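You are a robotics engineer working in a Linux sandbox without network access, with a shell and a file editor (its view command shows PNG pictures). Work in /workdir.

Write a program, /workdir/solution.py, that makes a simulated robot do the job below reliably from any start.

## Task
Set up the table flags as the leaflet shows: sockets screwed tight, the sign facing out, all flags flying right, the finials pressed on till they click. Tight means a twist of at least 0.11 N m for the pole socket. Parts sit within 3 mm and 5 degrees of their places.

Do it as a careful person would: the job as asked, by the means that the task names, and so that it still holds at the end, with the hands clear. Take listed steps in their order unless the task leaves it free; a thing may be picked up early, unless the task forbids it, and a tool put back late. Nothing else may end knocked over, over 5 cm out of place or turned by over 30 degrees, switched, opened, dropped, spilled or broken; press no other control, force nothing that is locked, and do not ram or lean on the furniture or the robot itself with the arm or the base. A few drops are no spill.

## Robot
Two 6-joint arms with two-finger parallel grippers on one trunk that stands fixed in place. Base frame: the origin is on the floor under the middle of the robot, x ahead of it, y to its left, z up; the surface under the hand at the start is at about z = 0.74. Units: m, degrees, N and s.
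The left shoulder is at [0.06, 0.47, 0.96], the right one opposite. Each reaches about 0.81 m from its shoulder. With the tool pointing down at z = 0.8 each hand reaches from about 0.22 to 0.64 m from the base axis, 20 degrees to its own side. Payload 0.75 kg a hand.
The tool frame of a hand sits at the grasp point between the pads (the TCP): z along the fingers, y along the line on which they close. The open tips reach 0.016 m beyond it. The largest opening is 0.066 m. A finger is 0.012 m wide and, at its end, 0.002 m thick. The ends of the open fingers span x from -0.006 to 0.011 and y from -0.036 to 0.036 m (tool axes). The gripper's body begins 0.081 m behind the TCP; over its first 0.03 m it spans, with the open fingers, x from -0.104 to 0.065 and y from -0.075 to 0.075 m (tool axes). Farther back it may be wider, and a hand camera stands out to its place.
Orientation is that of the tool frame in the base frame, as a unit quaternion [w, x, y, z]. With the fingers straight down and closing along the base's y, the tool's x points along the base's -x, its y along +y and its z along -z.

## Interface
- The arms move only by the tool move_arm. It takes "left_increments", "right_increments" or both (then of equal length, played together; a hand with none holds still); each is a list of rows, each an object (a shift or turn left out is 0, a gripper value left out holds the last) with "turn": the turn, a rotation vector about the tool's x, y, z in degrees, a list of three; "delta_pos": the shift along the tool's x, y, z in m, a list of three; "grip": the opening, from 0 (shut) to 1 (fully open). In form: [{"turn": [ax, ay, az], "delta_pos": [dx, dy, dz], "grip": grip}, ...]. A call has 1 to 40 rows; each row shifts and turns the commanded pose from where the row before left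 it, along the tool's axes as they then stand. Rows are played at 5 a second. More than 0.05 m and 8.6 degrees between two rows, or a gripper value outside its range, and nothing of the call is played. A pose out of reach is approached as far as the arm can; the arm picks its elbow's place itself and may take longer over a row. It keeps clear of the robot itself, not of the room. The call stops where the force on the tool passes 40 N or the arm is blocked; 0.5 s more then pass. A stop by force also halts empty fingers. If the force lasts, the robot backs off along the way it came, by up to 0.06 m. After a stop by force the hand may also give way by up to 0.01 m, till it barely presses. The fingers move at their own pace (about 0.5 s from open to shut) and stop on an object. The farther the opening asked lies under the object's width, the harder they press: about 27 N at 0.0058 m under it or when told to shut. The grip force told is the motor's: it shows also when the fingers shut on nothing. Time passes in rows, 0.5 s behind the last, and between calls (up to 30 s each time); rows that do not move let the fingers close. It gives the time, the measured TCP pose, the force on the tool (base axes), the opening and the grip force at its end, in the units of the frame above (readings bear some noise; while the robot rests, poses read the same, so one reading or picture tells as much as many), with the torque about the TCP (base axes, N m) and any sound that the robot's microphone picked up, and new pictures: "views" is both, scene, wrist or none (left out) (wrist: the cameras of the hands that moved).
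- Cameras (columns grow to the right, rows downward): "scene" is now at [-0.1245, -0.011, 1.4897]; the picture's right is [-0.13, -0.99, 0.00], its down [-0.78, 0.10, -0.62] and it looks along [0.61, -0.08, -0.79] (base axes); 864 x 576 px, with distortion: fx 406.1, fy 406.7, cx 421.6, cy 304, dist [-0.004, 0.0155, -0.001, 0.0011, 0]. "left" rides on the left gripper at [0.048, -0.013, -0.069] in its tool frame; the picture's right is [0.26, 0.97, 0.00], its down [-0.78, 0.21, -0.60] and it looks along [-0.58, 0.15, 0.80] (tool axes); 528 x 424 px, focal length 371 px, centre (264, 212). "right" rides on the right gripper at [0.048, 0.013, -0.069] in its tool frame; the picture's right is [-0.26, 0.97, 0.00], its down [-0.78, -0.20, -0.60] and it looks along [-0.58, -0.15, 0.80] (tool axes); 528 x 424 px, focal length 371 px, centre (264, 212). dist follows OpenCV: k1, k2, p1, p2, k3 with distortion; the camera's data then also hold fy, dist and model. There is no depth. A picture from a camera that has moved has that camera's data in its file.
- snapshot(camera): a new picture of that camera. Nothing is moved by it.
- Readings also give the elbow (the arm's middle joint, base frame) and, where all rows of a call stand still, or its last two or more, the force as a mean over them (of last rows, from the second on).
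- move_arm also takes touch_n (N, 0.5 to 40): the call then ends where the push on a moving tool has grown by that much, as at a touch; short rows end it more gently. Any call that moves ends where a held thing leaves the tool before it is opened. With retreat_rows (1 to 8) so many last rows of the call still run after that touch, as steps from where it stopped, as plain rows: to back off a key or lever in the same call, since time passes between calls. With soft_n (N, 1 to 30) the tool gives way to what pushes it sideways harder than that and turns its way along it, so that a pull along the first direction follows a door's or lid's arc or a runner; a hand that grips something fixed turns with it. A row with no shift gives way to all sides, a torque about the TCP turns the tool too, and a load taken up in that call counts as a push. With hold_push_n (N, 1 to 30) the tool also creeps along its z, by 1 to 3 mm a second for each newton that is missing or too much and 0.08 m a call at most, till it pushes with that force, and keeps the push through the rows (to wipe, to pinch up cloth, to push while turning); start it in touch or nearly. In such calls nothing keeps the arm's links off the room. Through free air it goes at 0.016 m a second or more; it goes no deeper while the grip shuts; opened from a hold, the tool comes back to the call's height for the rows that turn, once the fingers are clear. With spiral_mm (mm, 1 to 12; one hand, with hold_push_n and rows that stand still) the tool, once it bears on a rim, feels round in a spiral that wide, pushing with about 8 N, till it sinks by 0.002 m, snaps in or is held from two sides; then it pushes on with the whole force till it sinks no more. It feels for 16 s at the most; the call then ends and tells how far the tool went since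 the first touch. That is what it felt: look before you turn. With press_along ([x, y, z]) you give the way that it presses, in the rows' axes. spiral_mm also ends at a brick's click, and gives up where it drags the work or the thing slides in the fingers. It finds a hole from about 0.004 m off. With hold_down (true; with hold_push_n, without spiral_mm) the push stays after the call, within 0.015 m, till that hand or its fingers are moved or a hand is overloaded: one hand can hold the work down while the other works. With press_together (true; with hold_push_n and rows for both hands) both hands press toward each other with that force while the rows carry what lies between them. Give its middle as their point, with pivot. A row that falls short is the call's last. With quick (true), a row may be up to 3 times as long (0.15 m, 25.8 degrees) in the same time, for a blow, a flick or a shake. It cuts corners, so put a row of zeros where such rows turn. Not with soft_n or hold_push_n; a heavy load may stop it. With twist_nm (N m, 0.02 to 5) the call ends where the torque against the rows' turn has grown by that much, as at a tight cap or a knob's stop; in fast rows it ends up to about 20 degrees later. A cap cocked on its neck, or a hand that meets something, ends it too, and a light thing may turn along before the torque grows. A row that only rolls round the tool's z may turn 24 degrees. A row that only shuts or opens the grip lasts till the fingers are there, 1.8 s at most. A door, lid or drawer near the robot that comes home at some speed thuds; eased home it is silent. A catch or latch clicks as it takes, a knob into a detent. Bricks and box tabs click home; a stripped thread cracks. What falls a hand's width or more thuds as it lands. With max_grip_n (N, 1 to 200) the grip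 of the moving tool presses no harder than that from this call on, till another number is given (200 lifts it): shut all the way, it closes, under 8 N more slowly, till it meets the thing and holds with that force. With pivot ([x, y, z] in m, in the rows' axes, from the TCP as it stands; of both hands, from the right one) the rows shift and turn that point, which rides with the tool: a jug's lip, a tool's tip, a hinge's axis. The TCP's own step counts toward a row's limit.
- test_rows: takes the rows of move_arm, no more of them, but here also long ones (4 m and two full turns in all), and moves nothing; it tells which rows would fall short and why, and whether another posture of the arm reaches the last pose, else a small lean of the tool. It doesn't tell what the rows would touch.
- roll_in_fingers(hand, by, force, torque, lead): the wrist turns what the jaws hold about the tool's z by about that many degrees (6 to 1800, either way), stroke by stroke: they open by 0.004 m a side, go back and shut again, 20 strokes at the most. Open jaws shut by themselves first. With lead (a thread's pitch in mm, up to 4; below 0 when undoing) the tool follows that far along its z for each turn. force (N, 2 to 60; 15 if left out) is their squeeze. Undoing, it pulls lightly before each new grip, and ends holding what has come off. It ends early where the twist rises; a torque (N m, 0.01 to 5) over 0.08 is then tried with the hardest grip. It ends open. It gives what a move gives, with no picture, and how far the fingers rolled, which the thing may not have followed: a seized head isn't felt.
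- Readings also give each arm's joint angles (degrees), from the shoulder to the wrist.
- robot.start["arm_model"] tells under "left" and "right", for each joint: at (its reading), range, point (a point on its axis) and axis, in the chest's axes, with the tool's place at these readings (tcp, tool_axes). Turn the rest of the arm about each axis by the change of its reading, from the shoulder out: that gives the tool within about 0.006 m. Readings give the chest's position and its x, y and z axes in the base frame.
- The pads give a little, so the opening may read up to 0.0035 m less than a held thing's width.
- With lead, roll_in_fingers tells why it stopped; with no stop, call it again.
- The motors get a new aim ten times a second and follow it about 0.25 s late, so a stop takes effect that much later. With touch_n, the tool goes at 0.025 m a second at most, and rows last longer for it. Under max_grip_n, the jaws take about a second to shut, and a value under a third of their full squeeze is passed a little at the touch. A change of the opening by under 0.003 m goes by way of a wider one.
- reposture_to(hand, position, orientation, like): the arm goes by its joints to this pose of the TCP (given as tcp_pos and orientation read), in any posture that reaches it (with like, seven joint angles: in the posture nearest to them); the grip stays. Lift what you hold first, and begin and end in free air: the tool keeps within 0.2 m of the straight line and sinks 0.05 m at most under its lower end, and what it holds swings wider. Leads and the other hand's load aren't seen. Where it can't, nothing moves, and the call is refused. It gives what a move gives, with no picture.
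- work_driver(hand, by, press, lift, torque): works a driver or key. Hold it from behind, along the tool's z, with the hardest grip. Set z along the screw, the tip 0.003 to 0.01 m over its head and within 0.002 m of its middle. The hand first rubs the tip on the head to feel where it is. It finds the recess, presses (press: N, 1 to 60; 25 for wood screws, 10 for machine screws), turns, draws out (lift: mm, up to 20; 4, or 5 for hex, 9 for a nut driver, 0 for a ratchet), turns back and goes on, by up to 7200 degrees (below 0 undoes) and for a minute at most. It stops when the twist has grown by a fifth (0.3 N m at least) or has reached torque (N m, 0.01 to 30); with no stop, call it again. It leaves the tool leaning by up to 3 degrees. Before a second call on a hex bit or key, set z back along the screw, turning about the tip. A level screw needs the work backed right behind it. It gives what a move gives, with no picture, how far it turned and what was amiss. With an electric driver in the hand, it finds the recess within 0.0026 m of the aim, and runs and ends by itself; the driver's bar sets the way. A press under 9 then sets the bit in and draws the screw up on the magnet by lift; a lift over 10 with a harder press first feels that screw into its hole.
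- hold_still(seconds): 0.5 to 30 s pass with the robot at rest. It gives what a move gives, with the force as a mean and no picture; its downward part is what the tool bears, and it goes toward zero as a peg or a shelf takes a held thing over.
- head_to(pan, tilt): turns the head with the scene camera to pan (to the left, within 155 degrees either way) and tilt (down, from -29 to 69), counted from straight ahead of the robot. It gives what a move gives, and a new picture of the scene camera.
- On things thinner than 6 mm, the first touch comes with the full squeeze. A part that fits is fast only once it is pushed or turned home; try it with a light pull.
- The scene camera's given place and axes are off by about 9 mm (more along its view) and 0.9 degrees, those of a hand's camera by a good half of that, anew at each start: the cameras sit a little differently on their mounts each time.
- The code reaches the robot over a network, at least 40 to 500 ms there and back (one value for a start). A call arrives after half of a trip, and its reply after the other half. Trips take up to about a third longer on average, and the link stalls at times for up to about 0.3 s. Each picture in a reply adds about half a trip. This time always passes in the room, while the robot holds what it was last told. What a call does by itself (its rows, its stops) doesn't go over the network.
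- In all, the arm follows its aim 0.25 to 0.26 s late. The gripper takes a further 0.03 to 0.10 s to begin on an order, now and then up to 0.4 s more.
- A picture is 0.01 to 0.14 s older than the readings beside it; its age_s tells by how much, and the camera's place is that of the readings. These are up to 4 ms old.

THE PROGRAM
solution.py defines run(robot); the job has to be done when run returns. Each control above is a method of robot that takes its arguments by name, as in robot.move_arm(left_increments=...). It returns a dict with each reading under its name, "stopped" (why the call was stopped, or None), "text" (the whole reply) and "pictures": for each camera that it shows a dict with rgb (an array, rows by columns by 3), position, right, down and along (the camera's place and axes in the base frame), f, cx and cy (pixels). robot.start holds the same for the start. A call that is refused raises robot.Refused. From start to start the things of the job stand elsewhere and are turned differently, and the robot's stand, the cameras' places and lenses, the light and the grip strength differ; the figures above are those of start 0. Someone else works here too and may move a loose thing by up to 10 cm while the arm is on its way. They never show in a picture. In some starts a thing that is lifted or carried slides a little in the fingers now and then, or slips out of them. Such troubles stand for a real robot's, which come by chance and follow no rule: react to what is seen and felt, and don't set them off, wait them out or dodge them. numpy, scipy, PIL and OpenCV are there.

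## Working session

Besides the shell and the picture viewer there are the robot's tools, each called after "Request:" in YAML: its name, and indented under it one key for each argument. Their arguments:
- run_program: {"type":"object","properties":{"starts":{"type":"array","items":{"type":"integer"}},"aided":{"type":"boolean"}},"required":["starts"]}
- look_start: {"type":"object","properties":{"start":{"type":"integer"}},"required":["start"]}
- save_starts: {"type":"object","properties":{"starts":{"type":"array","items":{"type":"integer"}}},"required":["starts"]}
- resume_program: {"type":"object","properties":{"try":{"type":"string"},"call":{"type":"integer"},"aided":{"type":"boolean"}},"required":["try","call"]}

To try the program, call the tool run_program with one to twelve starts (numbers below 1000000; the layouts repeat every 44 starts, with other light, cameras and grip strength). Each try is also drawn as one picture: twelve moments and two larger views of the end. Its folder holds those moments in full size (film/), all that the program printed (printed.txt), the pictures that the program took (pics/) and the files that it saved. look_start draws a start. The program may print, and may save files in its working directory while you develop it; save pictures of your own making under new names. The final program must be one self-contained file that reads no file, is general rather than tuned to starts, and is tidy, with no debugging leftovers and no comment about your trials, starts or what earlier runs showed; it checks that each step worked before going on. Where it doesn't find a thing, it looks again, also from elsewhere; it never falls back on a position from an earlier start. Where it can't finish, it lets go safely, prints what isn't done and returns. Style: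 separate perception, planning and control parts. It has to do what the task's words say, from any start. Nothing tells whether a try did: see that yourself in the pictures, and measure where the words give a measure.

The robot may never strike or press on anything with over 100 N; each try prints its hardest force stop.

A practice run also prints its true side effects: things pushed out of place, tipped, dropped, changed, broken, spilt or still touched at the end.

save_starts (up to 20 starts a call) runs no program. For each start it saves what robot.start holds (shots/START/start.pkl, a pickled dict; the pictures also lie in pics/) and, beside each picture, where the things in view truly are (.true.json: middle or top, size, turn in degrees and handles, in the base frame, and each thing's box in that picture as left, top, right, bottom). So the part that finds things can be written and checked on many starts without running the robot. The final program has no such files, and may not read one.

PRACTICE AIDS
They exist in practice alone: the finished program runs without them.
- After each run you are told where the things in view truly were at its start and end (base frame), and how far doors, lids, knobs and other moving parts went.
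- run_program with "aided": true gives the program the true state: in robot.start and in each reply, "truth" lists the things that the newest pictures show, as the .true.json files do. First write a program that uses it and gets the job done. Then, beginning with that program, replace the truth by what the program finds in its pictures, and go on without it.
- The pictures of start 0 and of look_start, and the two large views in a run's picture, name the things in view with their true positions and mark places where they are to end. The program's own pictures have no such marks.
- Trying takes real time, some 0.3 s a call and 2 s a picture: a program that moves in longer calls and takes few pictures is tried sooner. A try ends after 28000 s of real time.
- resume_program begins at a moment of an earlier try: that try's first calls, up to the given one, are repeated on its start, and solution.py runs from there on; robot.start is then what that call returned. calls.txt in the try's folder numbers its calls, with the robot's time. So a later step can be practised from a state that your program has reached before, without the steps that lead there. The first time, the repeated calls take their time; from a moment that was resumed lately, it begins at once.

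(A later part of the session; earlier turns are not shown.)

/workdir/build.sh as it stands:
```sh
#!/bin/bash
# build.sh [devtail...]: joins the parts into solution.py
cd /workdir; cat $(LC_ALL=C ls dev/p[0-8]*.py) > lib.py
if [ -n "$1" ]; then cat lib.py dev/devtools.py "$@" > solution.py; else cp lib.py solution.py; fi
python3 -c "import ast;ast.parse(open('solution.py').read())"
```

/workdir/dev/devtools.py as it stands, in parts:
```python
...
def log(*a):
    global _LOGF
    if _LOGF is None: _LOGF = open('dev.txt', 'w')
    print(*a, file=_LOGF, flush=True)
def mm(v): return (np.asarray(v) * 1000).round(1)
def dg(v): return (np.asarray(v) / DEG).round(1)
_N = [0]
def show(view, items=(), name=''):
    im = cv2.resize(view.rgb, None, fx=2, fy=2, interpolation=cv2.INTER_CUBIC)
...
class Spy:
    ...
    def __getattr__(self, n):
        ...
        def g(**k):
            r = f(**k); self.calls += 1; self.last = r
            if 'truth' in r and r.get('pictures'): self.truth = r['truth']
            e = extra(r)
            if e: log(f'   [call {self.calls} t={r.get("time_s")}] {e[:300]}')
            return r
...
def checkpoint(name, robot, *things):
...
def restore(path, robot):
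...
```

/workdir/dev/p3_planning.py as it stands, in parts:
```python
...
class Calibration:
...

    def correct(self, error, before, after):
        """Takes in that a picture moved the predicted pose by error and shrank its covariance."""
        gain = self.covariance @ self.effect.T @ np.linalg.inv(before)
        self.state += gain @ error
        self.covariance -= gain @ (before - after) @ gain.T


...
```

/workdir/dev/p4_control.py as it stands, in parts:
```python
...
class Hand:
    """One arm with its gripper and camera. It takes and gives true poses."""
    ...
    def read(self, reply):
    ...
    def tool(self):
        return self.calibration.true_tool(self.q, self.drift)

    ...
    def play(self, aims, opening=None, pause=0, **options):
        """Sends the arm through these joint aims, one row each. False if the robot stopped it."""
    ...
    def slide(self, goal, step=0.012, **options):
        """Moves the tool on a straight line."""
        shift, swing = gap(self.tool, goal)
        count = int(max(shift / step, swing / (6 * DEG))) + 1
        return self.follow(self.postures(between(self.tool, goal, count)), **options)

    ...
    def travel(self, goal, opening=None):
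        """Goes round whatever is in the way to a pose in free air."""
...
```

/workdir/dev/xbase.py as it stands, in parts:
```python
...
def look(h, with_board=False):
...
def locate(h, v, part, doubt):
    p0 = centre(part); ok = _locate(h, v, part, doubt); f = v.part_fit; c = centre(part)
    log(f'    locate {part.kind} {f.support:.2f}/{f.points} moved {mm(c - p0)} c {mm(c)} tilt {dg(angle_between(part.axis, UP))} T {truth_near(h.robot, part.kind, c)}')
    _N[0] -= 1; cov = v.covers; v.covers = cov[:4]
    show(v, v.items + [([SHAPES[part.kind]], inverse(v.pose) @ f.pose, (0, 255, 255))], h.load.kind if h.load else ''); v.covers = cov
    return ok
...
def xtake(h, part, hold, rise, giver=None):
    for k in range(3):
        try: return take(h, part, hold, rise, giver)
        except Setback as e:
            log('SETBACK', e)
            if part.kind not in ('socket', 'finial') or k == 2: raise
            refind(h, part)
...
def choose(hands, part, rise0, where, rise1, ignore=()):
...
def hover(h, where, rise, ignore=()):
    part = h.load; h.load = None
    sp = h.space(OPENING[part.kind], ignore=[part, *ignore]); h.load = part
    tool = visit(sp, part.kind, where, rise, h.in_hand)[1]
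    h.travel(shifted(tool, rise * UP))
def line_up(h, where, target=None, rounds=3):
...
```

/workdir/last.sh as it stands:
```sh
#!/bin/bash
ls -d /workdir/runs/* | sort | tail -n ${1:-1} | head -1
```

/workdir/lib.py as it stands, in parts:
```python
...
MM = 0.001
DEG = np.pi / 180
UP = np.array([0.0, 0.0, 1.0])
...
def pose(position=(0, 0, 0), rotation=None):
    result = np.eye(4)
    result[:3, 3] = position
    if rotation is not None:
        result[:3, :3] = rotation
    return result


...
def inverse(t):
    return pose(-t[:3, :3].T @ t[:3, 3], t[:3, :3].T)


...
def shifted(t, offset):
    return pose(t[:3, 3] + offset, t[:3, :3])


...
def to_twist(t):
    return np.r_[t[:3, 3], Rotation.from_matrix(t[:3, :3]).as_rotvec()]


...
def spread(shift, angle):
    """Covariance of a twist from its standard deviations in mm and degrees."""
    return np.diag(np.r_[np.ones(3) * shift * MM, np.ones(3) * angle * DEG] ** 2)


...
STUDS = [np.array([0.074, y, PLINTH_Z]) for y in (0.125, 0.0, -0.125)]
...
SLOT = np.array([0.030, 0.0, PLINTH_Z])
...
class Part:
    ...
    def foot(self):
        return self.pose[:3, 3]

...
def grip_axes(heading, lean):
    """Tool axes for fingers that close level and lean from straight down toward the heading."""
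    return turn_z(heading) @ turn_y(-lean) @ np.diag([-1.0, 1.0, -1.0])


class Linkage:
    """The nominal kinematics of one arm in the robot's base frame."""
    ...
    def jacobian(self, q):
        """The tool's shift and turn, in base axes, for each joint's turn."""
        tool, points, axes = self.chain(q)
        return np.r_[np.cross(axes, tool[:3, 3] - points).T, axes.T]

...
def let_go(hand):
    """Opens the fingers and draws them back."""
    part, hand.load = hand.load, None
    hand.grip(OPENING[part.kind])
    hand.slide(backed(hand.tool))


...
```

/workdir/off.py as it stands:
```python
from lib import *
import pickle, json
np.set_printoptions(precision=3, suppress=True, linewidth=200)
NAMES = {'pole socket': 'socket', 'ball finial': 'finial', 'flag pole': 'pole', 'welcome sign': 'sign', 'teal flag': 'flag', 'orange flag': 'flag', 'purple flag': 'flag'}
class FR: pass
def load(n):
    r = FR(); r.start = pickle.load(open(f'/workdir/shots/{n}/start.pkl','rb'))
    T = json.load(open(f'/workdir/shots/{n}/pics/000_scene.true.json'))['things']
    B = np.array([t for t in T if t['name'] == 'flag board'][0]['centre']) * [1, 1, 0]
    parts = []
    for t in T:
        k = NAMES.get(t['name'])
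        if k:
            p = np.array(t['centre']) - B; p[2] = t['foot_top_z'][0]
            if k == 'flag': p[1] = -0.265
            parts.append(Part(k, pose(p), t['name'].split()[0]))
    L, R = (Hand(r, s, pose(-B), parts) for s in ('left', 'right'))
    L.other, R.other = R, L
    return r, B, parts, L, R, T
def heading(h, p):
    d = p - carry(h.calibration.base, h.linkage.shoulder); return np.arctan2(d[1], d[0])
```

```bash
cd /workdir; cat $(./last.sh)/dev.txt | cut -c1-200
```

```text
left mount 0.7233276084370306
right mount 0.6754456245039736
l look 1 c12 sup 0.67/443 inn [-2.2 -1.5 -4.1] 2.0
l look 2 c15 sup 0.85/500 inn [ 0.9 -2.2  3.7] 0.5
r look 3 c18 sup 0.90/321 inn [ 0.2 -3.4 -0.7] 2.5
r look 4 c20 sup 0.83/387 inn [-1.6  1.6  2.2] 0.6
CHECKPOINT setup call 21
choose socket 0.3353697332924635 left 2
l look 5 c23 sup 0.94/111 inn [-0.2  0.5 -0.3] 0.3
    locate socket 0.93/110 moved [-1.3  1.2  0.2] c [-28.3 239.2 770.2] tilt 0.3 T [-27 238 770] 39 0
l look 6 c28 sup 0.81/118 inn [-0.2  0.1 -0.5] 0.2
    locate socket 0.93/130 moved [-0.5  0.7  0.4] c [-28.8 240.  770.6] tilt 0.6 T [-27 238 770] 39 0
l look 7 c35 sup 0.89/55 inn [-0.8  0.1 -0.8] 0.2 held 0.88/130 pad [ 0.3 -0.3 29.8] c [-23.3 240.4 800.4] tilt 1.5 T [-22 239 800] 38 0
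l look 8 c38 sup 0.88/133 inn [ 0.9 -0.1  1. ] 0.3 held 0.85/130 pad [ 0.3 -0.3 30. ] c [ 73.  122.1 819.2] tilt 0.7 T [ 74 121 818] 49 2
    miss [  0.9   3.2 -13.2] 0.7
l look 9 c43 sup 0.87/96 inn [0.2 0.9 0.2] 0.1 held 0.83/131 pad [ 0.4 -0.4 29.9] c [ 74.4 126.1 806.1] tilt 0.2 T [ 75 125 805] 50 1
    miss [-0.4 -1.1 -0.1] 0.2
l look 10 c49 sup 0.85/98 inn [ 0.  -0.1  0. ] 0.0 held 0.83/130 pad [ 0.4 -0.4 29.8] c [ 74.6 125.3 807.2] tilt 0.1 T [ 75 124 806] 50 1
    miss [-0.6 -0.3 -1.2] 0.1
l look 11 c56 sup 0.89/101 inn [0.1 0.1 0. ] 0.0 held 0.85/132 pad [ 1.1 -1.2 29.3] c [ 72.7 127.  796.6] tilt 0.8 T [ 74 125 795] 50 0
on stud [-1.   1.9  4.6]
CHECKPOINT on125 call 56
   lean 20 -45 45
   lean 30 -50 55
   lean 40 -45 60
l look 12 c60 sup 0.68/128 inn [ 0.6  0.9 -0.7] 0.4
stroke 0 True total 105 [-1.2  0.8 -0.9] 0.09 [ 74 125 795] -55 0 (array([60.,  0.]), -90.0)
stroke 1 True total 209 [-1.4  0.6 -1.1] 0.09 [ 74 124 794] -161 0 (array([60.,  0.]), -90.0)
stroke 2 True total 314 [-1.5  1.4 -3.2] 0.09 [ 74 124 794] 93 0 (array([60., -1.]), -90.0)
stroke 3 True total 418 [-2.1  1.8 -4.4] 0.09 [ 75 124 794] -12 0 (array([60., -1.]), -90.0)
stroke 4 True total 523 [-1.7  0.5  0.3] 0.08 [ 74 124 794] -116 0 (array([60., -1.]), -90.0)
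stroke 5 True total 627 [-1.7  1.3 -1. ] 0.18 [ 74 124 793] 139 0 (array([60., -1.]), -90.0)
stroke 6 True total 731 [-1.   1.3  0.1] 0.17 [ 74 124 793] 34 0 (array([60., -1.]), -90.0)
stroke 7 True total 836 [-1.1  2.3 -4.6] 0.1 [ 74 124 793] -73 0 (array([60., -1.]), -90.0)
stroke 8 True total 940 [-1.6  2.5 -4.5] 0.07 [ 74 124 792] -175 0 (array([60., -1.]), -90.0)
stroke 9 True total 1045 [-0.1  1.6  1.7] 0.11 [ 73 124 792] 79 0 (array([59., -1.]), -90.0)
   [call 137 t=240.4] stopped in row 15 (left hand): the torque grew by the amount asked; the commanded pose is now the measured one
stroke 10 False total 1071 [ 0.4 -1.3  2.6] -0.17 [ 73 124 792] 56 0 (array([59., -1.]), -90.0)
   [call 141 t=245.8] stopped in row 3 (left hand): the torque grew by the amount asked; the commanded pose is now the measured one
stroke 11 False total 1071 [-0.1 -0.9  0.6] -0.15 [ 73 125 792] 55 0 (array([59.,  0.]), -90.0)
   [call 146 t=251.3] stopped in row 4 (left hand): the torque grew by the amount asked; the commanded pose is now the measured one
stroke 12 False total 1076 [-0.4 -0.9  0.1] -0.05 [ 73 125 792] 50 0 (array([59.,  0.]), -90.0)
   [call 150 t=255.9] stopped in row 3 (left hand): the torque grew by the amount asked; the commanded pose is now the measured one
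stroke 13 False total 1078 [-0.3 -0.8  1.1] -0.24 [ 73 124 792] 50 0 (array([59., -1.]), -90.0)
l look 13 c153 sup 0.74/286 inn [-1.3 -0.5  1. ] 0.4
CHECKPOINT tight125 call 153
choose socket 1.6527230808609934 left 5
l look 14 c156 sup 0.00/0 inn [ 0.2 -0.1  0.2] 0.1
    locate socket 0.74/127 moved [-1.3  0.  -1.5] c [ 13.7 313.  768.5] tilt 0.9 T [ 15 313 770] 42 0
l look 15 c161 sup 0.00/0 inn [0.1 0.3 0.2] 0.1
    locate socket 0.71/149 moved [-0.   0.1 -0.2] c [ 13.7 313.1 768.2] tilt 1.6 T [ 15 313 770] 42 0
l look 16 c167 sup 0.00/0 inn [-0.   0.2 -0.1] 0.0 held 0.83/154 pad [ 0.9  1.6 27.7] c [ 10.2 312.7 795.7] tilt 0.9 T [ 12 314 797] 43 1
l look 17 c171 sup 0.73/233 inn [ 0.5 -2.1  1.1] 0.7 held 0.82/157 pad [ 1.1  2.  27.7] c [ 71.2  -2.  815. ] tilt 0.3 T [ 71  -3 814] -78 1
    miss [ 2.7  2.1 -9. ] 0.3
l look 18 c175 sup 0.65/251 inn [-0.3 -0.1  0.4] 0.4 held 0.81/159 pad [ 1.   1.8 27.9] c [ 73.8  -0.9 806.2] tilt 0.8 T [ 74  -2 806] -78 1
    miss [ 0.4  0.9 -0.2] 0.8
l look 19 c181 sup 0.65/237 inn [-0.6  0.2 -0.2] 0.1 held 0.79/160 pad [ 1.1  2.  27.7] c [ 74.7  -0.1 807.3] tilt 0.8 T [ 75  -1 807] -77 0
    miss [-0.9  0.4 -1.3] 0.8
l look 20 c188 sup 0.65/280 inn [-0.2 -0.3  0.2] 0.1 held 0.86/156 pad [ 1.   2.  27.9] c [ 73.8  -0.1 795.2] tilt 0.4 T [ 74  -1 795] -77 0
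on stud [-0.1 -0.1  3.2]
CHECKPOINT on0 call 188
   lean 50 -20 25
l look 21 c192 sup 0.71/302 inn [-0.7  0.5 -0.1] 0.4
stroke 0 True total 45 [ 0.3 -1.1  1.2] 0.06 [ 73   0 795] -121 0 (array([59.,  0.]), -90.0)
stroke 1 True total 90 [ 0.4 -1.1  1.1] 0.09 [ 73   0 795] -167 0 (array([59.,  0.]), -90.0)
stroke 2 True total 135 [ 0.2 -0.7  0. ] 0.09 [ 73   0 795] 150 0 (array([59.,  0.]), -90.0)
stroke 3 True total 180 [ 0.3 -0.5  0.6] 0.07 [ 73   0 795] 103 0 (array([59.,  0.]), -90.0)
stroke 4 True total 224 [ 0.2  0.4 -2. ] 0.09 [ 72   1 794] 60 0 (array([58.,  1.]), -90.0)
stroke 5 True total 269 [ 0.4  0.3 -1.6] 0.07 [ 72   1 794] 12 0 (array([58.,  1.]), -90.0)
stroke 6 True total 314 [ 0.2  0.3 -1.1] 0.04 [ 72   1 794] -35 0 (array([58.,  1.]), -90.0)
stroke 7 True total 359 [ 0.5 -0.5  0.5] 0.07 [ 72   1 794] -80 0 (array([58.,  1.]), -90.0)
stroke 8 True total 404 [ 1.  -1.3  2.8] 0.09 [ 72   1 794] -126 0 (array([58.,  1.]), -90.0)
stroke 9 True total 449 [ 0.5 -0.3  0. ] 0.14 [ 72   1 794] -170 0 (array([58.,  1.]), -90.0)
stroke 10 True total 494 [ 0.4 -0.3  0.1] 0.07 [ 72   1 794] 144 0 (array([58.,  1.]), -90.0)
stroke 11 True total 539 [ 0.9 -0.5  1.1] 0.07 [ 72   1 794] 99 0 (array([58.,  1.]), -90.0)
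stroke 12 True total 583 [ 0.8 -0.4  1.1] 0.11 [ 72   1 793] 50 0 (array([58.,  1.]), -90.0)
stroke 13 True total 628 [ 0.6 -1.4  2.7] 0.16 [ 72   2 793] 7 0 (array([58.,  2.]), -90.0)
stroke 14 True total 673 [ 1.1 -1.6  2.2] 0.09 [ 72   2 793] -41 0 (array([58.,  2.]), -90.0)
stroke 15 True total 718 [ 0.1 -0.3 -1. ] 0.04 [ 72   2 793] -82 0 (array([58.,  2.]), -90.0)
stroke 16 True total 763 [ 0.  -0.2 -1.2] 0.05 [ 72   2 793] -131 0 (array([58.,  2.]), -90.0)
stroke 17 True total 808 [-0.7  1.6 -4.9] 0.12 [ 72   3 793] -174 0 (array([58.,  2.]), -89.0)
stroke 18 True total 853 [-0.1 -0.5 -0.4] 0.06 [ 72   3 793] 133 0 (array([58.,  3.]), -89.0)
stroke 19 True total 897 [-0.5  0.5 -2. ] 0.07 [ 72   3 793] 86 0 (array([58.,  3.]), -89.0)
stroke 20 True total 942 [-0.5  0.  -1.3] 0.05 [ 72   3 792] 38 0 (array([58.,  3.]), -89.0)
stroke 21 True total 987 [-0.7  0.3 -1.2] 0.07 [ 72   4 792] -13 0 (array([58.,  3.]), -89.0)
stroke 22 True total 1032 [-0.7  0.2 -1. ] 0.14 [ 72   4 792] -55 0 (array([58.,  3.]), -89.0)
   [call 360 t=545.7] stopped in row 4 (left hand): the torque grew by the amount asked; the commanded pose is now the measured one
stroke 23 False total 1045 [-2.4 -2.4  0.7] -0.03 [ 72   4 792] -71 0 (array([58.,  3.]), -89.0)
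   [call 364 t=550.2] stopped in row 3 (left hand): the torque grew by the amount asked; the commanded pose is now the measured one
stroke 24 False total 1045 [-1.9 -3.   1.2] -0.06 [ 72   4 792] -73 0 (array([58.,  4.]), -89.0)
   [call 371 t=559.0] stopped in row 5 (left hand): the torque grew by the amount asked; the commanded pose is now the measured one
stroke 25 False total 1051 [-1.3 -3.1  4. ] -0.13 [ 73   4 792] -76 0 (array([59.,  4.]), -89.0)
   [call 376 t=564.4] stopped in row 3 (left hand): the torque grew by the amount asked; the commanded pose is now the measured one
stroke 26 False total 1054 [-2.8 -2.9  0.6] -0.17 [ 73   4 792] -76 0 (array([59.,  4.]), -89.0)
   [call 383 t=571.6] stopped in row 4 (left hand): the torque grew by the amount asked; the commanded pose is now the measured one
stroke 27 False total 1058 [-2.2 -3.2  2.4] -0.1 [ 73   4 792] -76 0 (array([59.,  4.]), -89.0)
l look 22 c386 sup 0.84/454 inn [-1.7 -3.2  1.9] 0.8
CHECKPOINT tight0 call 386
```

```bash
cd /workdir
python3 - <<'EOF'
s=open('dev/p3_planning.py').read()
s=s.replace('''    def correct(self, error''','''    def loosen(self):
        """Allows for the plinth having crept, since all places are reckoned from it."""
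        self.covariance[self.BASE, self.BASE] += spread(np.array([2.0, 2.0, 0]), np.array([0, 0, 0.5]))

    def correct(self, error''')
open('dev/p3_planning.py','w').write(s)
s=open('dev/devtools.py').read()
s=s.replace("r = f(**k); self.calls += 1; self.last = r","t0 = time.time(); r = f(**k); self.calls += 1; print(self.calls, n, '%.2f' % (time.time() - t0), '%.1f' % (r.get('time_s', 0) - self.last.get('time_s', 0)), len(r.get('pictures') or {}), '%.1f' % time.process_time(), file=_TIMES, flush=True); self.last = r if 'time_s' in r else self.last")
s=s.replace("_N = [0]","_N = [0]\n_TIMES = open('times.txt', 'w')")
open('dev/devtools.py','w').write(s)
EOF
cat > dev/x5.py <<'EOF'
def descend(h, goal, steps):
    z0 = goal[2, 3]
    for d in steps:
        h.slide(shifted(goal, -d * MM * UP), step=0.003)
        log('    down', d, 'miss', mm((shifted(goal, -d * MM * UP) - h.tool)[:3, 3]), 'foot', mm(h.load.foot), h.force)
def run(robot):
    robot, parts, L, R = restore('016_start6/ck_tight0.pkl', robot)
    for h in (L, R): h.calibration.loosen()
    L.look(); L.travel(L.home)
    sign = [p for p in parts if p.kind == 'sign'][0]
    h, g = choose([L, R], sign, 0.03, pose(SLOT), 0.03)
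    xtake(h, sign, g, 0.03)
    hover(h, pose(SLOT), 0.025)
    goal = line_up(h, pose(SLOT + 0.011 * UP))
    descend(h, goal, (6, 11, 16)); h.look()
    let_go(h); h.locate(h.look(), sign, spread(2, 2)); sign.fitted = True
    h.travel(h.home)
    checkpoint('sign', robot, parts, L, R)
    for S in STUDS[:2]:
        pole = min([p for p in parts if p.kind == 'pole' and not p.fitted], key=lambda p: p.foot[1])
        sock = min([p for p in parts if p.kind == 'socket'], key=lambda p: np.linalg.norm(p.foot - S))
        h, g = choose([L], pole, 0.04, pose(S + 0.012 * UP), 0.045)
        xtake(h, pole, g, 0.04)
        hover(h, pose(S + 0.012 * UP), 0.045)
        goal = line_up(h, lambda: pose(sock.top + 0.004 * UP), sock)
        descend(h, goal, (8, 16, 24, 32, 40)); h.look()
        let_go(h); h.locate(h.look(), pole, spread(2, 1)); pole.fitted = True
        checkpoint('pole%d' % (S[1] * 1000), robot, parts, L, R)
    L.travel(L.home)
    checkpoint('poles', robot, parts, L, R)
EOF
./build.sh dev/xbase.py dev/x5.py
```

```text
(no output)
```

Request:
resume_program:
  try: "016_start6"
  call: 386
  aided: true

```text
start 6: the program crashed; ended at 676 s after 87 calls; force stops 0; side effects: none; picture: runs/017_start6/film.png
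truly, at the start (base frame, m): flag pole middle [0.588, 0.18, 0.839], turned -90.0 degrees; teal flag middle [0.438, -0.367, 0.784], turned -90.0 degrees; flag pole middle [0.588, 0.242, 0.839], turned -90.0 degrees; orange flag middle [0.588, -0.368, 0.784], turned -90.0 degrees; flag pole middle [0.588, 0.304, 0.839], turned -90.0 degrees; purple flag middle [0.513, -0.368, 0.784], turned -90.0 degrees; welcome sign middle [0.403, -0.13, 0.766], turned -90.0 degrees; pole socket middle [0.461, 0.188, 0.77], turned 39.0 degrees; ball finial middle [0.33, 0.169, 0.763], turned 132.0 degrees; pole socket middle [0.503, 0.263, 0.77], turned 42.0 degrees; ball finial middle [0.443, 0.232, 0.763], turned -23.0 degrees; pole socket middle [0.519, 0.317, 0.77], turned -113.0 degrees; ball finial middle [0.434, 0.29, 0.763], turned 32.0 degrees; flag board middle [0.488, -0.05, 0.759], turned -90.0 degrees; flag plinth middle [0.548, -0.05, 0.765], turned -90.0 degrees
truly, at the end (base frame, m): flag pole middle [0.645, 0.13, 0.761], turned -28.0 degrees; teal flag middle [0.438, -0.368, 0.784], turned -90.0 degrees; flag pole middle [0.588, 0.242, 0.839], turned -90.0 degrees; orange flag middle [0.588, -0.368, 0.784], turned -90.0 degrees; flag pole middle [0.588, 0.304, 0.839], turned -90.0 degrees; purple flag middle [0.513, -0.368, 0.784], turned -90.0 degrees; welcome sign middle [0.528, -0.046, 0.788], turned -90.0 degrees; pole socket middle [0.559, 0.079, 0.792], turned 51.0 degrees; ball finial middle [0.33, 0.169, 0.763], turned 132.0 degrees; pole socket middle [0.561, -0.046, 0.792], turned -76.0 degrees; ball finial middle [0.443, 0.232, 0.763], turned -23.0 degrees; pole socket middle [0.519, 0.317, 0.77], turned -113.0 degrees; ball finial middle [0.434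, 0.29, 0.763], turned 32.0 degrees; flag plinth middle [0.547, -0.046, 0.765], turned -89.0 degrees; flag board middle [0.488, -0.05, 0.759], turned -90.0 degrees; flag leaflet middle [0.813, -0.055, 0.873], turned -88.0 degrees
Traceback (most recent call last):
  File "solution.py", line 1168, in run
    xtake(h, pole, g, 0.04)
    ~~~~~^^^^^^^^^^^^^^^^^^
  File "solution.py", line 1116, in xtake
    try: return take(h, part, hold, rise, giver)
                ~~~~^^^^^^^^^^^^^^^^^^^^^^^^^^^^
  File "solution.py", line 960, in take
    raise Setback(f'the {part.kind} is not where it was')
<run_path>.Setback: the pole is not where it was
```

```bash
cd /workdir; cat $(./last.sh)/dev.txt | cut -c1-200; awk '{if($5>0){a+=$3;b+=$4;n++}else{c+=$3;d+=$4;m++};p=$6} END{print "pic calls",n,a,b,"other",m,c,d,"cpu",p}' $(./last.sh)/times.txt
```

```text
l look 1 c387 sup 0.84/452 inn [-0.5 -0.1  0.5] 0.2
choose sign 1.2512407878009155 right 7
r look 2 c391 sup 0.99/52 inn [-0.   1.7  0.8] 0.5
    locate sign 0.90/174 moved [ 0.2 -0.7 -1. ] c [-84.8 -80.7 765. ] tilt 2.8 T [-85 -80 766] -90 0
r look 3 c394 sup 0.99/36 inn [-0.2 -0.1 -0. ] 0.2
    locate sign 0.86/203 moved [ 0.8  1.4 -1.1] c [-84.  -79.3 763.9] tilt 4.9 T [-85 -80 766] -90 0
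r look 4 c400 sup 0.99/28 inn [-0.1 -0.2 -0.3] 0.0 held 0.87/101 pad [ -1.  -19.5  25.3] c [-85.9 -80.2 791.7] tilt 3.8 T [-87 -80 796] -89 4
r look 5 c402 sup 0.78/192 inn [ 1.9 -1.1  0.7] 0.9 held 0.99/99 pad [ -0.8 -20.6  25.6] c [ 30.   -2.9 808.1] tilt 1.1 T [ 29  -1 812] -88 0
    miss [-0.1  3.2 -9.1] 1.4
r look 6 c408 sup 0.86/170 inn [ 1.4  0.2 -1. ] 0.5 held 1.00/100 pad [ -0.7 -20.7  25.5] c [ 29.2  -1.6 797.2] tilt 0.3 T [ 29   1 800] -88 1
    miss [0.7 1.5 1.8] 0.6
r look 7 c414 sup 0.85/168 inn [ 0.   0.7 -0.7] 0.2 held 1.00/100 pad [ -0.7 -20.7  25.4] c [ 28.1  -0.3 797.8] tilt 0.2 T [ 28   2 800] -89 1
    miss [2.  0.3 1.2] 0.4
    down 6 miss [-2.1 -0.6 -3.2] foot [ 32.3   0.5 779.2] [10.   9.3 -1.2]
    down 11 miss [-3.  -1.5 -4.9] foot [ 33.3   1.7 776. ] [-6.  -4.   5.3]
    down 16 miss [-4.2 -2.3 -8.9] foot [ 34.8   2.6 775.2] [-2.2 -1.8 10.4]
r look 8 c423 sup 0.82/168 inn [-0.1 -0.  -0.2] 0.1 held 1.00/104 pad [ -0.7 -20.9  25. ] c [ 34.6   2.6 792.5] tilt 0.8 T [ 34   5 795] -90 0
r look 9 c426 sup 0.80/416 inn [0.3 0.1 1. ] 0.1
    locate sign 0.75/205 moved [3.4 1.7 2. ] c [ 37.9   4.3 794.5] tilt 2.6 T [ 40   4 788] -90 0
CHECKPOINT sign call 427
choose pole 0.4011766168406295 left 0
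l look 10 c430 sup 0.00/0 inn [-0.2 -0.6 -0.2] 0.2
    locate pole 0.42/290 moved [ 2.8 -1.4  0.2] c [102.8 228.6 839.2] tilt 0.4 T [100 230 839] -90 0
l look 11 c435 sup 0.00/0 inn [-0.5 -0.5 -0.7] 0.1
    locate pole 0.46/291 moved [-0.4 -0.1  1.1] c [102.4 228.5 840.3] tilt 0.4 T [100 230 839] -90 0
l look 12 c442 sup 0.00/0 inn [-0.3 -0.2 -0.3] 0.1 held 0.62/166 pad [ 1.1  0.9 51.1] c [ 98.9 229.2 877.5] tilt 0.7 T [ 98 231 875] -90 0
l look 13 c444 sup 0.00/0 inn [-0.6 -0.1 -0. ] 0.2 held 0.83/167 pad [ 0.9  0.7 51.7] c [ 72.6 122.5 916. ] tilt 1.0 T [ 72 124 914] -120 1
    locate socket 0.00/0 moved [0. 0. 0.] c [ 74. 125. 792.] tilt 0.0 T [ 71 129 792] 51 0
    miss [ 0.2  1.4 -9. ] 1.0
l look 14 c450 sup 0.92/12 inn [-0.1 -0.3 -0.1] 0.1 held 0.81/168 pad [ 0.9  0.7 51.9] c [ 74.7 127.  907. ] tilt 0.4 T [ 74 129 906] -120 0
    locate socket 0.96/12 moved [-0.5  3.   0.5] c [ 73.5 128.  792.5] tilt 0.4 T [ 71 129 792] 51 0
    miss [-1.9  1.   0.5] 0.4
l look 15 c456 sup 0.00/0 inn [0.1 0.3 0. ] 0.1 held 0.81/168 pad [ 0.6  0.4 52.3] c [ 75.2 127.2 911.2] tilt 0.9 T [ 75 129 910] -121 0
    locate socket 0.00/0 moved [0. 0. 0.] c [ 73.5 128.  792.5] tilt 0.4 T [ 71 129 792] 51 0
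    miss [-3.2  0.6 -3.6] 0.9
    down 8 miss [-2.5 -0.1 -4.8] foot [ 76.5 128.  814.4] [-4.3  5.7  3.3]
    down 16 miss [ -3.7   0.6 -12.4] foot [ 78.5 127.1 814. ] [-5.2  6.   8.7]
    down 24 miss [ -4.9   1.7 -19.9] foot [ 80.6 125.9 813.6] [ 0.5 -1.2 13. ]
    down 32 miss [ -7.4   1.3 -27.7] foot [ 83.6 126.1 813.4] [-5.6  7.5 15.4]
    down 40 miss [-11.7  -0.6 -34.3] foot [ 88.8 127.5 812.1] [-4.   6.5 16.3]
l look 16 c467 sup 0.98/12 inn [-0.  -0.   0.2] 0.0 held 0.71/156 pad [ 1.2  1.4 51.4] c [ 85.9 128.  902.8] tilt 1.8 T [ 90 131 902] -123 8
   [call 468 t=670.1] heard: thud
l look 17 c470 sup 0.66/102 inn [-0.   0.9  1.3] 0.2
    locate pole 0.19/243 moved [0. 0. 0.] c [ 85.9 128.  902.8] tilt 1.8 T [157 180 761] -28 101
CHECKPOINT pole125 call 470
choose pole 0.45493135954109876 left 0
l look 18 c473 sup 0.00/0 inn [-0.4 -1.3 -0.5] 0.1
    locate pole 0.25/291 moved [0. 0. 0.] c [100. 292. 839.] tilt 0.0 T [100 292 839] -90 0
SETBACK the pole is not where it was
pic calls 18 20.83 14.1 other 69 84.36 87.2 cpu 3.2
```

```bash
cd /workdir && cat > dev/x6.py <<'EOF'
def run(robot):
    robot = Spy(robot)
    L, R = (Hand(robot, s, pose([-.45, 0, 0]), []) for s in ('left', 'right'))
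    L.other, R.other = R, L
    rng = np.random.default_rng(1); data = []
    for h, p, hd, lean in ((L, [.05, .04, .93], -.75, 50), (L, [-.1, .25, .9], -.6, 10)):
        t = pose(p, grip_axes(hd, lean * DEG))
        h.travel(t); q0 = h.q.copy(); cmd = h.q + h.lead
        for k in range(60):
            size = (0.15, 0.4, 1.0)[k // 20]
            if k % 5 == 0: d = np.sign(rng.normal(size=6)) if k else np.ones(6)
            d = np.where(np.abs(cmd - q0) > 2.5 * DEG, -np.sign(cmd - q0), d)
            cmd = cmd + d * size * DEG * rng.uniform(.5, 1.5, 6) * (2 if k % 5 == 0 else 1)
            h.play([cmd], pause=(2 if k % 2 else 0))
            data.append((cmd.copy(), h.q.copy(), h.force, np.array(h.reply['left_ft_torque']), np.delete(h.reply['left_joint angles'], 2), h.told, h.linkage.jacobian(h.q)))
        for k in range(3):
            h.play([], pause=3); data.append((cmd.copy(), h.q.copy(), h.force, np.array(h.reply['left_ft_torque']), np.delete(h.reply['left_joint angles'], 2), h.told, h.linkage.jacobian(h.q)))
    pickle.dump(data, open('data.pkl', 'wb'))
    log(h.reply['text']); log({k: v for k, v in h.reply.items() if k.startswith('left')})
EOF
./build.sh dev/x6.py
```

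```text
(no output)
```

Request:
run_program:
  starts: [6,11]
  aided: true

```text
start 6: the program ran to its end; ended at 130 s after 128 calls; force stops 0; side effects: none; picture: runs/018_start6/film.png
truly, at the start (base frame, m): flag pole middle [0.588, 0.18, 0.839], turned -90.0 degrees; teal flag middle [0.438, -0.367, 0.784], turned -90.0 degrees; flag pole middle [0.588, 0.242, 0.839], turned -90.0 degrees; orange flag middle [0.588, -0.368, 0.784], turned -90.0 degrees; flag pole middle [0.588, 0.304, 0.839], turned -90.0 degrees; purple flag middle [0.513, -0.368, 0.784], turned -90.0 degrees; welcome sign middle [0.403, -0.13, 0.766], turned -90.0 degrees; pole socket middle [0.461, 0.188, 0.77], turned 39.0 degrees; ball finial middle [0.33, 0.169, 0.763], turned 132.0 degrees; pole socket middle [0.503, 0.263, 0.77], turned 42.0 degrees; ball finial middle [0.443, 0.232, 0.763], turned -23.0 degrees; pole socket middle [0.519, 0.317, 0.77], turned -113.0 degrees; ball finial middle [0.434, 0.29, 0.763], turned 32.0 degrees; flag board middle [0.488, -0.05, 0.759], turned -90.0 degrees; flag plinth middle [0.548, -0.05, 0.765], turned -90.0 degrees
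truly, at the end (base frame, m): flag pole middle [0.588, 0.18, 0.839], turned -90.0 degrees; teal flag middle [0.438, -0.367, 0.784], turned -90.0 degrees; flag pole middle [0.588, 0.242, 0.839], turned -90.0 degrees; orange flag middle [0.588, -0.368, 0.784], turned -90.0 degrees; flag pole middle [0.588, 0.304, 0.839], turned -90.0 degrees; purple flag middle [0.513, -0.368, 0.784], turned -90.0 degrees; welcome sign middle [0.403, -0.13, 0.766], turned -90.0 degrees; pole socket middle [0.461, 0.188, 0.77], turned 39.0 degrees; ball finial middle [0.33, 0.169, 0.763], turned 132.0 degrees; pole socket middle [0.503, 0.263, 0.77], turned 42.0 degrees; ball finial middle [0.443, 0.232, 0.763], turned -23.0 degrees; pole socket middle [0.519, 0.317, 0.77], turned -113.0 degrees; ball finial middle [0.434, 0.29, 0.763], turned 32.0 degrees; flag board middle [0.488, -0.05, 0.759], turned -90.0 degrees; flag plinth middle [0.548, -0.05, 0.765], turned -90.0 degrees

start 11: the program crashed; ended at 6 s after 1 calls; force stops 1, the hardest at 40 N; side effects: flag pole2 is still touched; picture: runs/018_start11/film.png
truly, at the start (base frame, m): flag pole middle [0.538, 0.08, 0.839], turned -90.0 degrees; teal flag middle [0.388, -0.467, 0.784], turned -90.0 degrees; flag pole middle [0.538, 0.142, 0.839], turned -90.0 degrees; orange flag middle [0.538, -0.467, 0.784], turned -90.0 degrees; flag pole middle [0.538, 0.204, 0.839], turned -90.0 degrees; purple flag middle [0.463, -0.467, 0.784], turned -90.0 degrees; welcome sign middle [0.353, -0.23, 0.766], turned -90.0 degrees; pole socket middle [0.491, 0.113, 0.77], turned -32.0 degrees; ball finial middle [0.422, 0.064, 0.763], turned -79.0 degrees; pole socket middle [0.497, 0.168, 0.77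], turned -126.0 degrees; ball finial middle [0.412, 0.128, 0.763], turned 92.0 degrees; pole socket middle [0.537, 0.256, 0.77], turned 94.0 degrees; ball finial middle [0.518, 0.325, 0.754], turned -179.0 degrees; flag board middle [0.438, -0.15, 0.759], turned -90.0 degrees; flag plinth middle [0.498, -0.15, 0.765], turned -90.0 degrees
truly, at the end (base frame, m): flag pole middle [0.542, 0.075, 0.839], turned -90.0 degrees; teal flag middle [0.388, -0.471, 0.784], turned -90.0 degrees; flag pole middle [0.543, 0.137, 0.839], turned -90.0 degrees; orange flag middle [0.538, -0.472, 0.784], turned -90.0 degrees; flag pole middle [0.545, 0.195, 0.839], turned -92.0 degrees; purple flag middle [0.463, -0.471, 0.784], turned -90.0 degrees; welcome sign middle [0.355, -0.233, 0.766], turned -90.0 degrees; pole socket middle [0.494, 0.109, 0.77], turned -32.0 degrees; ball finial middle [0.426, 0.06, 0.763], turned -79.0 degrees; pole socket middle [0.501, 0.164, 0.77], turned -126.0 degrees; ball finial middle [0.416, 0.124, 0.763], turned 92.0 degrees; pole socket middle [0.541, 0.252, 0.77], turned 94.0 degrees; ball finial middle [0.518, 0.325, 0.754], turned -179.0 degrees; flag board middle [0.441, -0.154, 0.759], turned -90.0 degrees; flag plinth middle [0.5, -0.154, 0.765], turned -90.0 degrees; flag leaflet middle [0.727, -0.103, 0.873], turned -86.0 degrees
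Traceback (most recent call last):
  File "solution.py", line 1066, in run
    h.travel(t); q0 = h.q.copy(); cmd = h.q + h.lead
    ~~~~~~~~^^^
  File "solution.py", line 870, in travel
    raise Setback(f'the {self.side} hand was stopped on its way: {self.reply["stopped"]}')
<run_path>.Setback: the left hand was stopped on its way: stopped in row 29 (left hand): the force on the tool passed its limit at 40 N (the readings are from after the stop); the commanded pose is now the measured one
```

```bash
cd /workdir; tail -1 $(./last.sh)/dev.txt | cut -c1-700; cat > t.py <<'EOF'
import pickle,sys,numpy as np,cv2
D=np.pi/180
W=np.full((4*0+1080,1500,3),255,np.uint8)
for col,run in enumerate(sys.argv[1:]):
  d=pickle.load(open(run+'/data.pkl','rb'))
  cmd=np.array([x[0] for x in d])/D; q=np.array([x[1] for x in d])/D
  tau=np.array([x[6].T@np.r_[x[2],x[3]] for x in d]); K=np.array([50,265,227,10,37,10.])
  for j in range(6):
    y0=90+180*j; x0=10+col*750
    cv2.line(W,(x0,y0),(x0+730,y0),(200,200,200))
    for v in (-1,-.5,.5,1): cv2.line(W,(x0,int(y0-v*65)),(x0+730,int(y0-v*65)),(235,235,235))
    dq=np.r_[0,np.diff(q[:,j])]
    for k in range(len(d)):
      x=int(x0+k*5.8); l=cmd[k,j]-q[k,j]
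      cv2.circle(W,(x,int(y0-l*65)),3,(0,0,255) if dq[k]>.08 else (255,0,0) if dq[k]<-.08 else (150,150,150),-1)
      cv2.circle(W,(x,int(y0+tau[k,j]/K[j]/D*65)),1,(0,160,0),-1)
cv2.imwrite('v/a.png',W)
EOF
python3 t.py $(./last.sh 2) $(./last.sh)
```

```text
{'left_tcp_pos': [0.358, 0.2281, 0.9226], 'left_orientation': [0.124, 0.296, 0.945, -0.06], 'left_ft_force': [0.1, 0.9, 2.2], 'left_mean force': [-0.72, 2.06, 1.68], 'left_ft_torque': [0.03, 0.03, -0.01], 'left_opening': 0.0662, 'left_finger_force': 0.1, 'left_joint angles': [38.4, 1.3, 0.0, 117.4, 1.9, 45.6, 2.4], 'left_elbow': [0.111, 0.4285, 1.2582], "left joints allow a turn about the tool's z of": [170.0, -170.0]}Traceback (most recent call last):
  File "/workdir/t.py", line 5, in <module>
    d=pickle.load(open(run+'/data.pkl','rb'))
                  ~~~~^^^^^^^^^^^^^^^^^^^^^^
FileNotFoundError: [Errno 2] No such file or directory: '/workdir/runs/018_start11/data.pkl'
```

View /workdir/v/a.png

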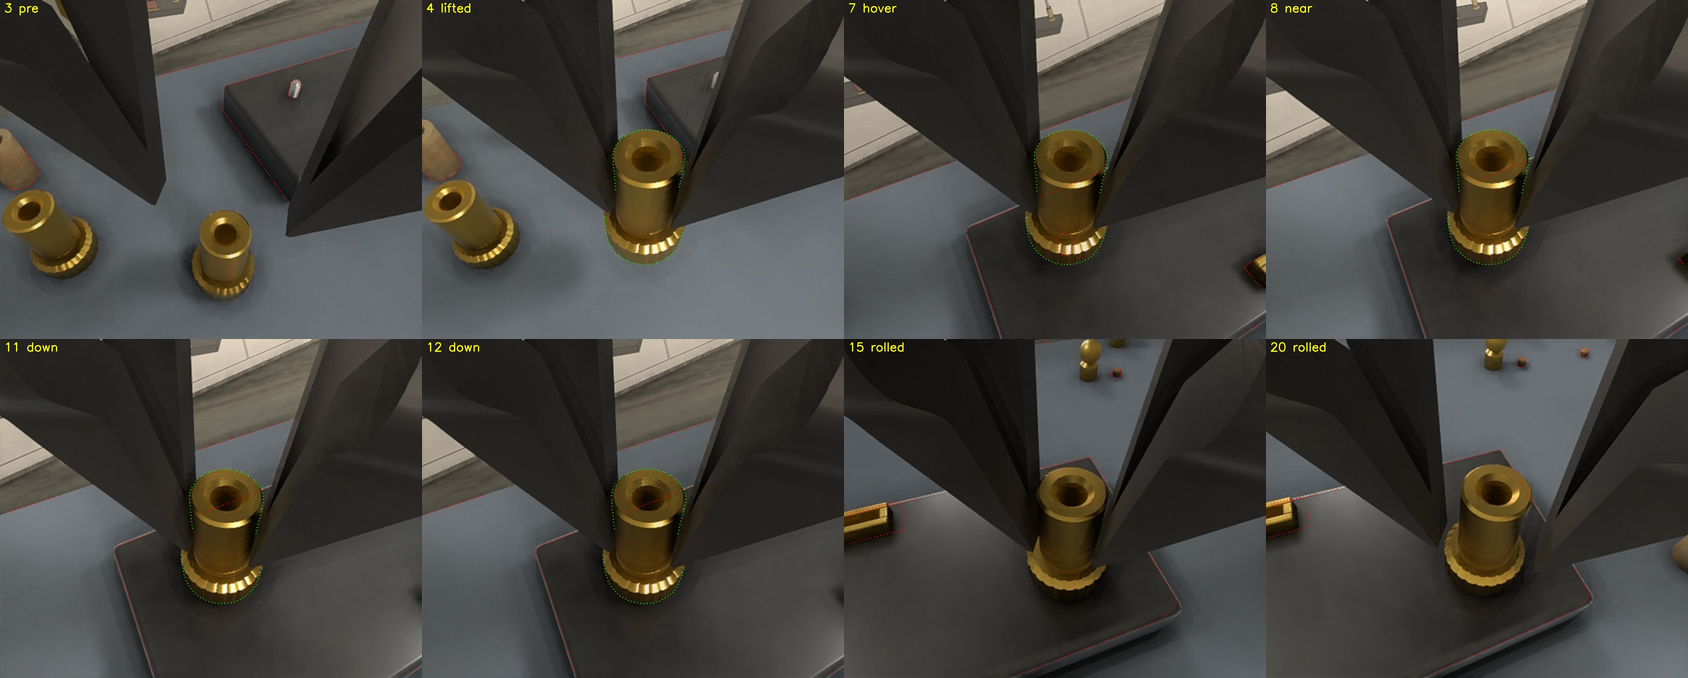

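```bash
cd /workdir && sed -i 's/x0+k\*5.8/x0+k*11.6/; s/x0+730/x0+1470/g' t.py && python3 t.py runs/018_start6
```

```text
(no output)
```

View /workdir/v/a.png

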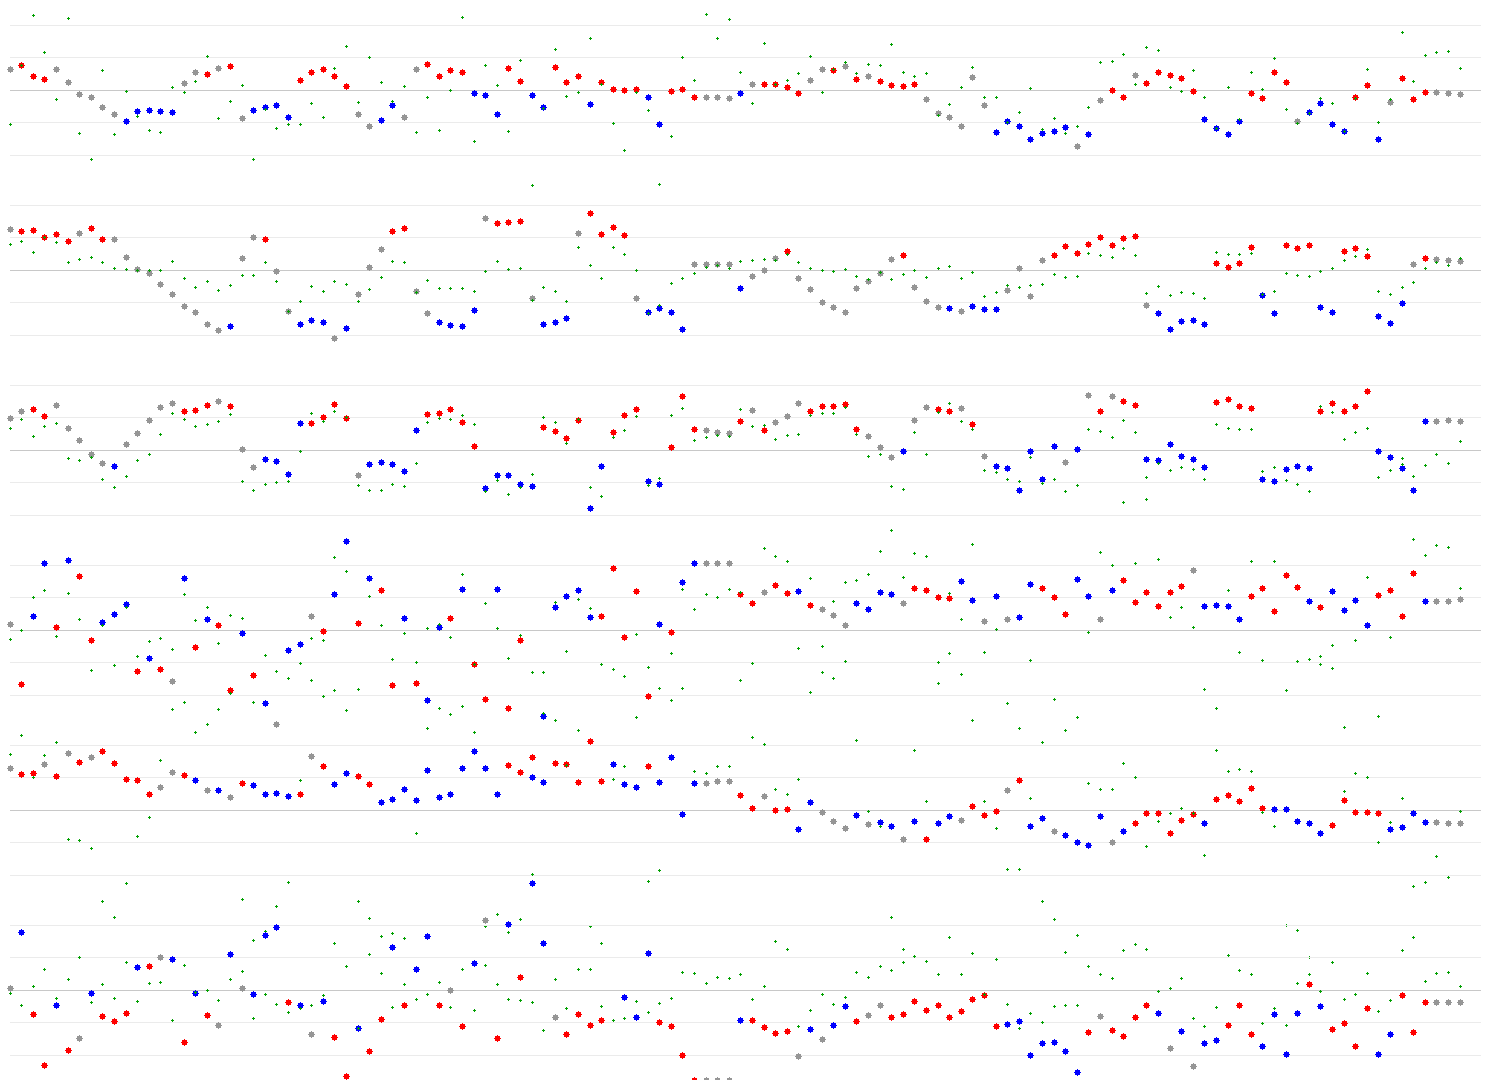

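```bash
cd /workdir && cat > t.py <<'EOF'
from off import *
d=pickle.load(open('runs/018_start6/data.pkl','rb'))
cmd=np.array([x[0] for x in d])/DEG; q=np.array([x[1] for x in d])/DEG; a=np.array([x[4] for x in d])
K=Linkage('left')
res=np.array([to_twist(inverse(K.tool(x[4]*DEG))@x[5]) for x in d])
print('q-angles sd',(q-a).std(0)); print('told-FK', res[:63].mean(0)*1000, res[:63].std(0)*1000, res[63:].std(0)*1000)
np.set_printoptions(precision=2)
for k in list(range(63,88)): print(k,cmd[k]-cmd[k-1],a[k]-a[k-1],cmd[k]-a[k])
EOF
python3 t.py
```

```text
q-angles sd [0.032 0.035 0.032 0.009 0.02  0.   ]
told-FK [-0.086  0.056 -0.015 -0.048 -0.711 -0.978] [0.372 0.344 0.226 0.862 1.09  1.13 ] [0.285 0.234 0.237 0.926 1.334 1.015]
63 [ -6.95 -24.97  30.58   6.72  33.68  -3.38] [ -7.  -24.6  30.4   7.2  33.9  -4.3] [-0.09 -0.27  0.43  0.54  0.21 -0.47]
64 [0.15 0.2  0.17 0.16 0.21 0.1 ] [0.  0.  0.  0.3 0.4 0.1] [ 0.06 -0.07  0.6   0.4   0.01 -0.47]
65 [0.09 0.13 0.1  0.16 0.16 0.09] [0.1 0.  0.4 0.  0.  0.2] [ 0.05  0.06  0.3   0.56  0.17 -0.57]
66 [0.18 0.16 0.14 0.21 0.2  0.11] [0.2 0.  0.  0.1 0.4 0.2] [ 0.03  0.22  0.43  0.67 -0.02 -0.67]
67 [0.1  0.21 0.1  0.19 0.12 0.13] [0.1 0.1 0.  0.3 0.1 0.1] [ 0.03  0.33  0.53  0.56  0.   -0.64]
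68 [ 0.24 -0.44  0.23 -0.36 -0.44 -0.38] [ 0.3  0.   0.1 -0.4 -0.1  0. ] [-0.03 -0.11  0.66  0.6  -0.34 -1.02]
69 [ 0.18 -0.18  0.2  -0.12 -0.17 -0.2 ] [ 0.   0.   0.3  0.1 -0.6 -0.6] [ 0.15 -0.29  0.56  0.38  0.09 -0.61]
70 [ 0.21 -0.21  0.21 -0.09 -0.13 -0.14] [0.1 0.  0.1 0.  0.  0. ] [ 0.26 -0.5   0.67  0.29 -0.04 -0.75]
71 [ 0.21 -0.14  0.11 -0.08 -0.12 -0.19] [ 0.2  0.   0.1  0.   0.  -0.4] [ 0.27 -0.64  0.68  0.21 -0.16 -0.55]
72 [ 0.08 -0.1   0.12 -0.15 -0.13 -0.21] [ 0.  -0.1  0.1  0.   0.  -0.5] [ 0.34 -0.64  0.7   0.06 -0.29 -0.25]
73 [ 0.39  0.35 -0.28 -0.16 -0.2   0.37] [ 0.6  0.   0.1 -0.5 -0.4  0.6] [ 0.13 -0.29  0.33  0.4  -0.09 -0.48]
74 [ 0.09  0.12 -0.11 -0.19 -0.13  0.09] [ 0.   0.   0.  -0.1  0.   0. ] [ 0.22 -0.17  0.22  0.31 -0.22 -0.39]
75 [ 0.13  0.12 -0.18 -0.12 -0.18  0.16] [ 0.2  0.   0.  -0.4 -0.2  0. ] [ 0.15 -0.04  0.03  0.59 -0.2  -0.24]
76 [ 0.21  0.19 -0.14 -0.15 -0.15  0.21] [ 0.3  0.   0.  -0.1 -0.1  0.4] [ 0.06  0.14 -0.1   0.54 -0.24 -0.43]
77 [ 0.1   0.14 -0.16 -0.14 -0.16  0.15] [ 0.1  0.1 -0.3  0.   0.   0.1] [ 0.05  0.18  0.04  0.4  -0.41 -0.38]
78 [ 0.25 -0.43  0.44  0.45 -0.16  0.4 ] [ 0.2  0.   0.   0.2 -0.4  0.2] [ 0.1  -0.25  0.48  0.65 -0.17 -0.18]
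79 [-0.22 -0.21  0.18  0.18 -0.18  0.16] [0.  0.  0.  0.2 0.1 0.3] [-0.11 -0.46  0.66  0.63 -0.45 -0.32]
80 [-0.19 -0.15  0.11  0.09 -0.21  0.19] [ 0.   0.   0.1  0.2 -0.5  0.1] [-0.31 -0.61  0.67  0.52 -0.16 -0.23]
81 [-0.1  -0.2   0.12  0.17 -0.13  0.11] [ 0.  -0.2  0.2  0.2 -0.2  0.3] [-0.41 -0.61  0.59  0.49 -0.09 -0.43]
82 [-0.1  -0.09  0.09  0.09 -0.09  0.2 ] [ 0.   0.   0.1 -0.2  0.   0.1] [-0.51 -0.7   0.58  0.77 -0.18 -0.33]
83 [ 0.75 -1.1   0.71 -0.8   1.14  0.59] [ 0.  -1.2  0.9 -0.5  0.9  0.4] [ 0.24 -0.59  0.39  0.47  0.06 -0.14]
84 [-0.49 -0.39 -0.51 -0.34  0.42  0.35] [ 0.  -0.4  0.   0.   0.6  0.3] [-0.25 -0.59 -0.13  0.12 -0.12 -0.09]
85 [-0.55 -0.57 -0.45 -0.59  0.49  0.53] [-0.2 -0.5 -0.3 -1.   0.4  1. ] [-0.6  -0.65 -0.28  0.53 -0.03 -0.56]
86 [-0.56  0.31 -0.59 -0.36  0.4  -0.27] [-0.7 -0.1 -0.6  0.   0.1 -0.3] [-0.46 -0.24 -0.28  0.18  0.27 -0.53]
87 [-0.53  0.33 -0.48 -0.29  0.34 -0.35] [-0.4  0.  -0.1 -0.3  0.2 -0.4] [-0.58  0.09 -0.65  0.19  0.41 -0.49]
```

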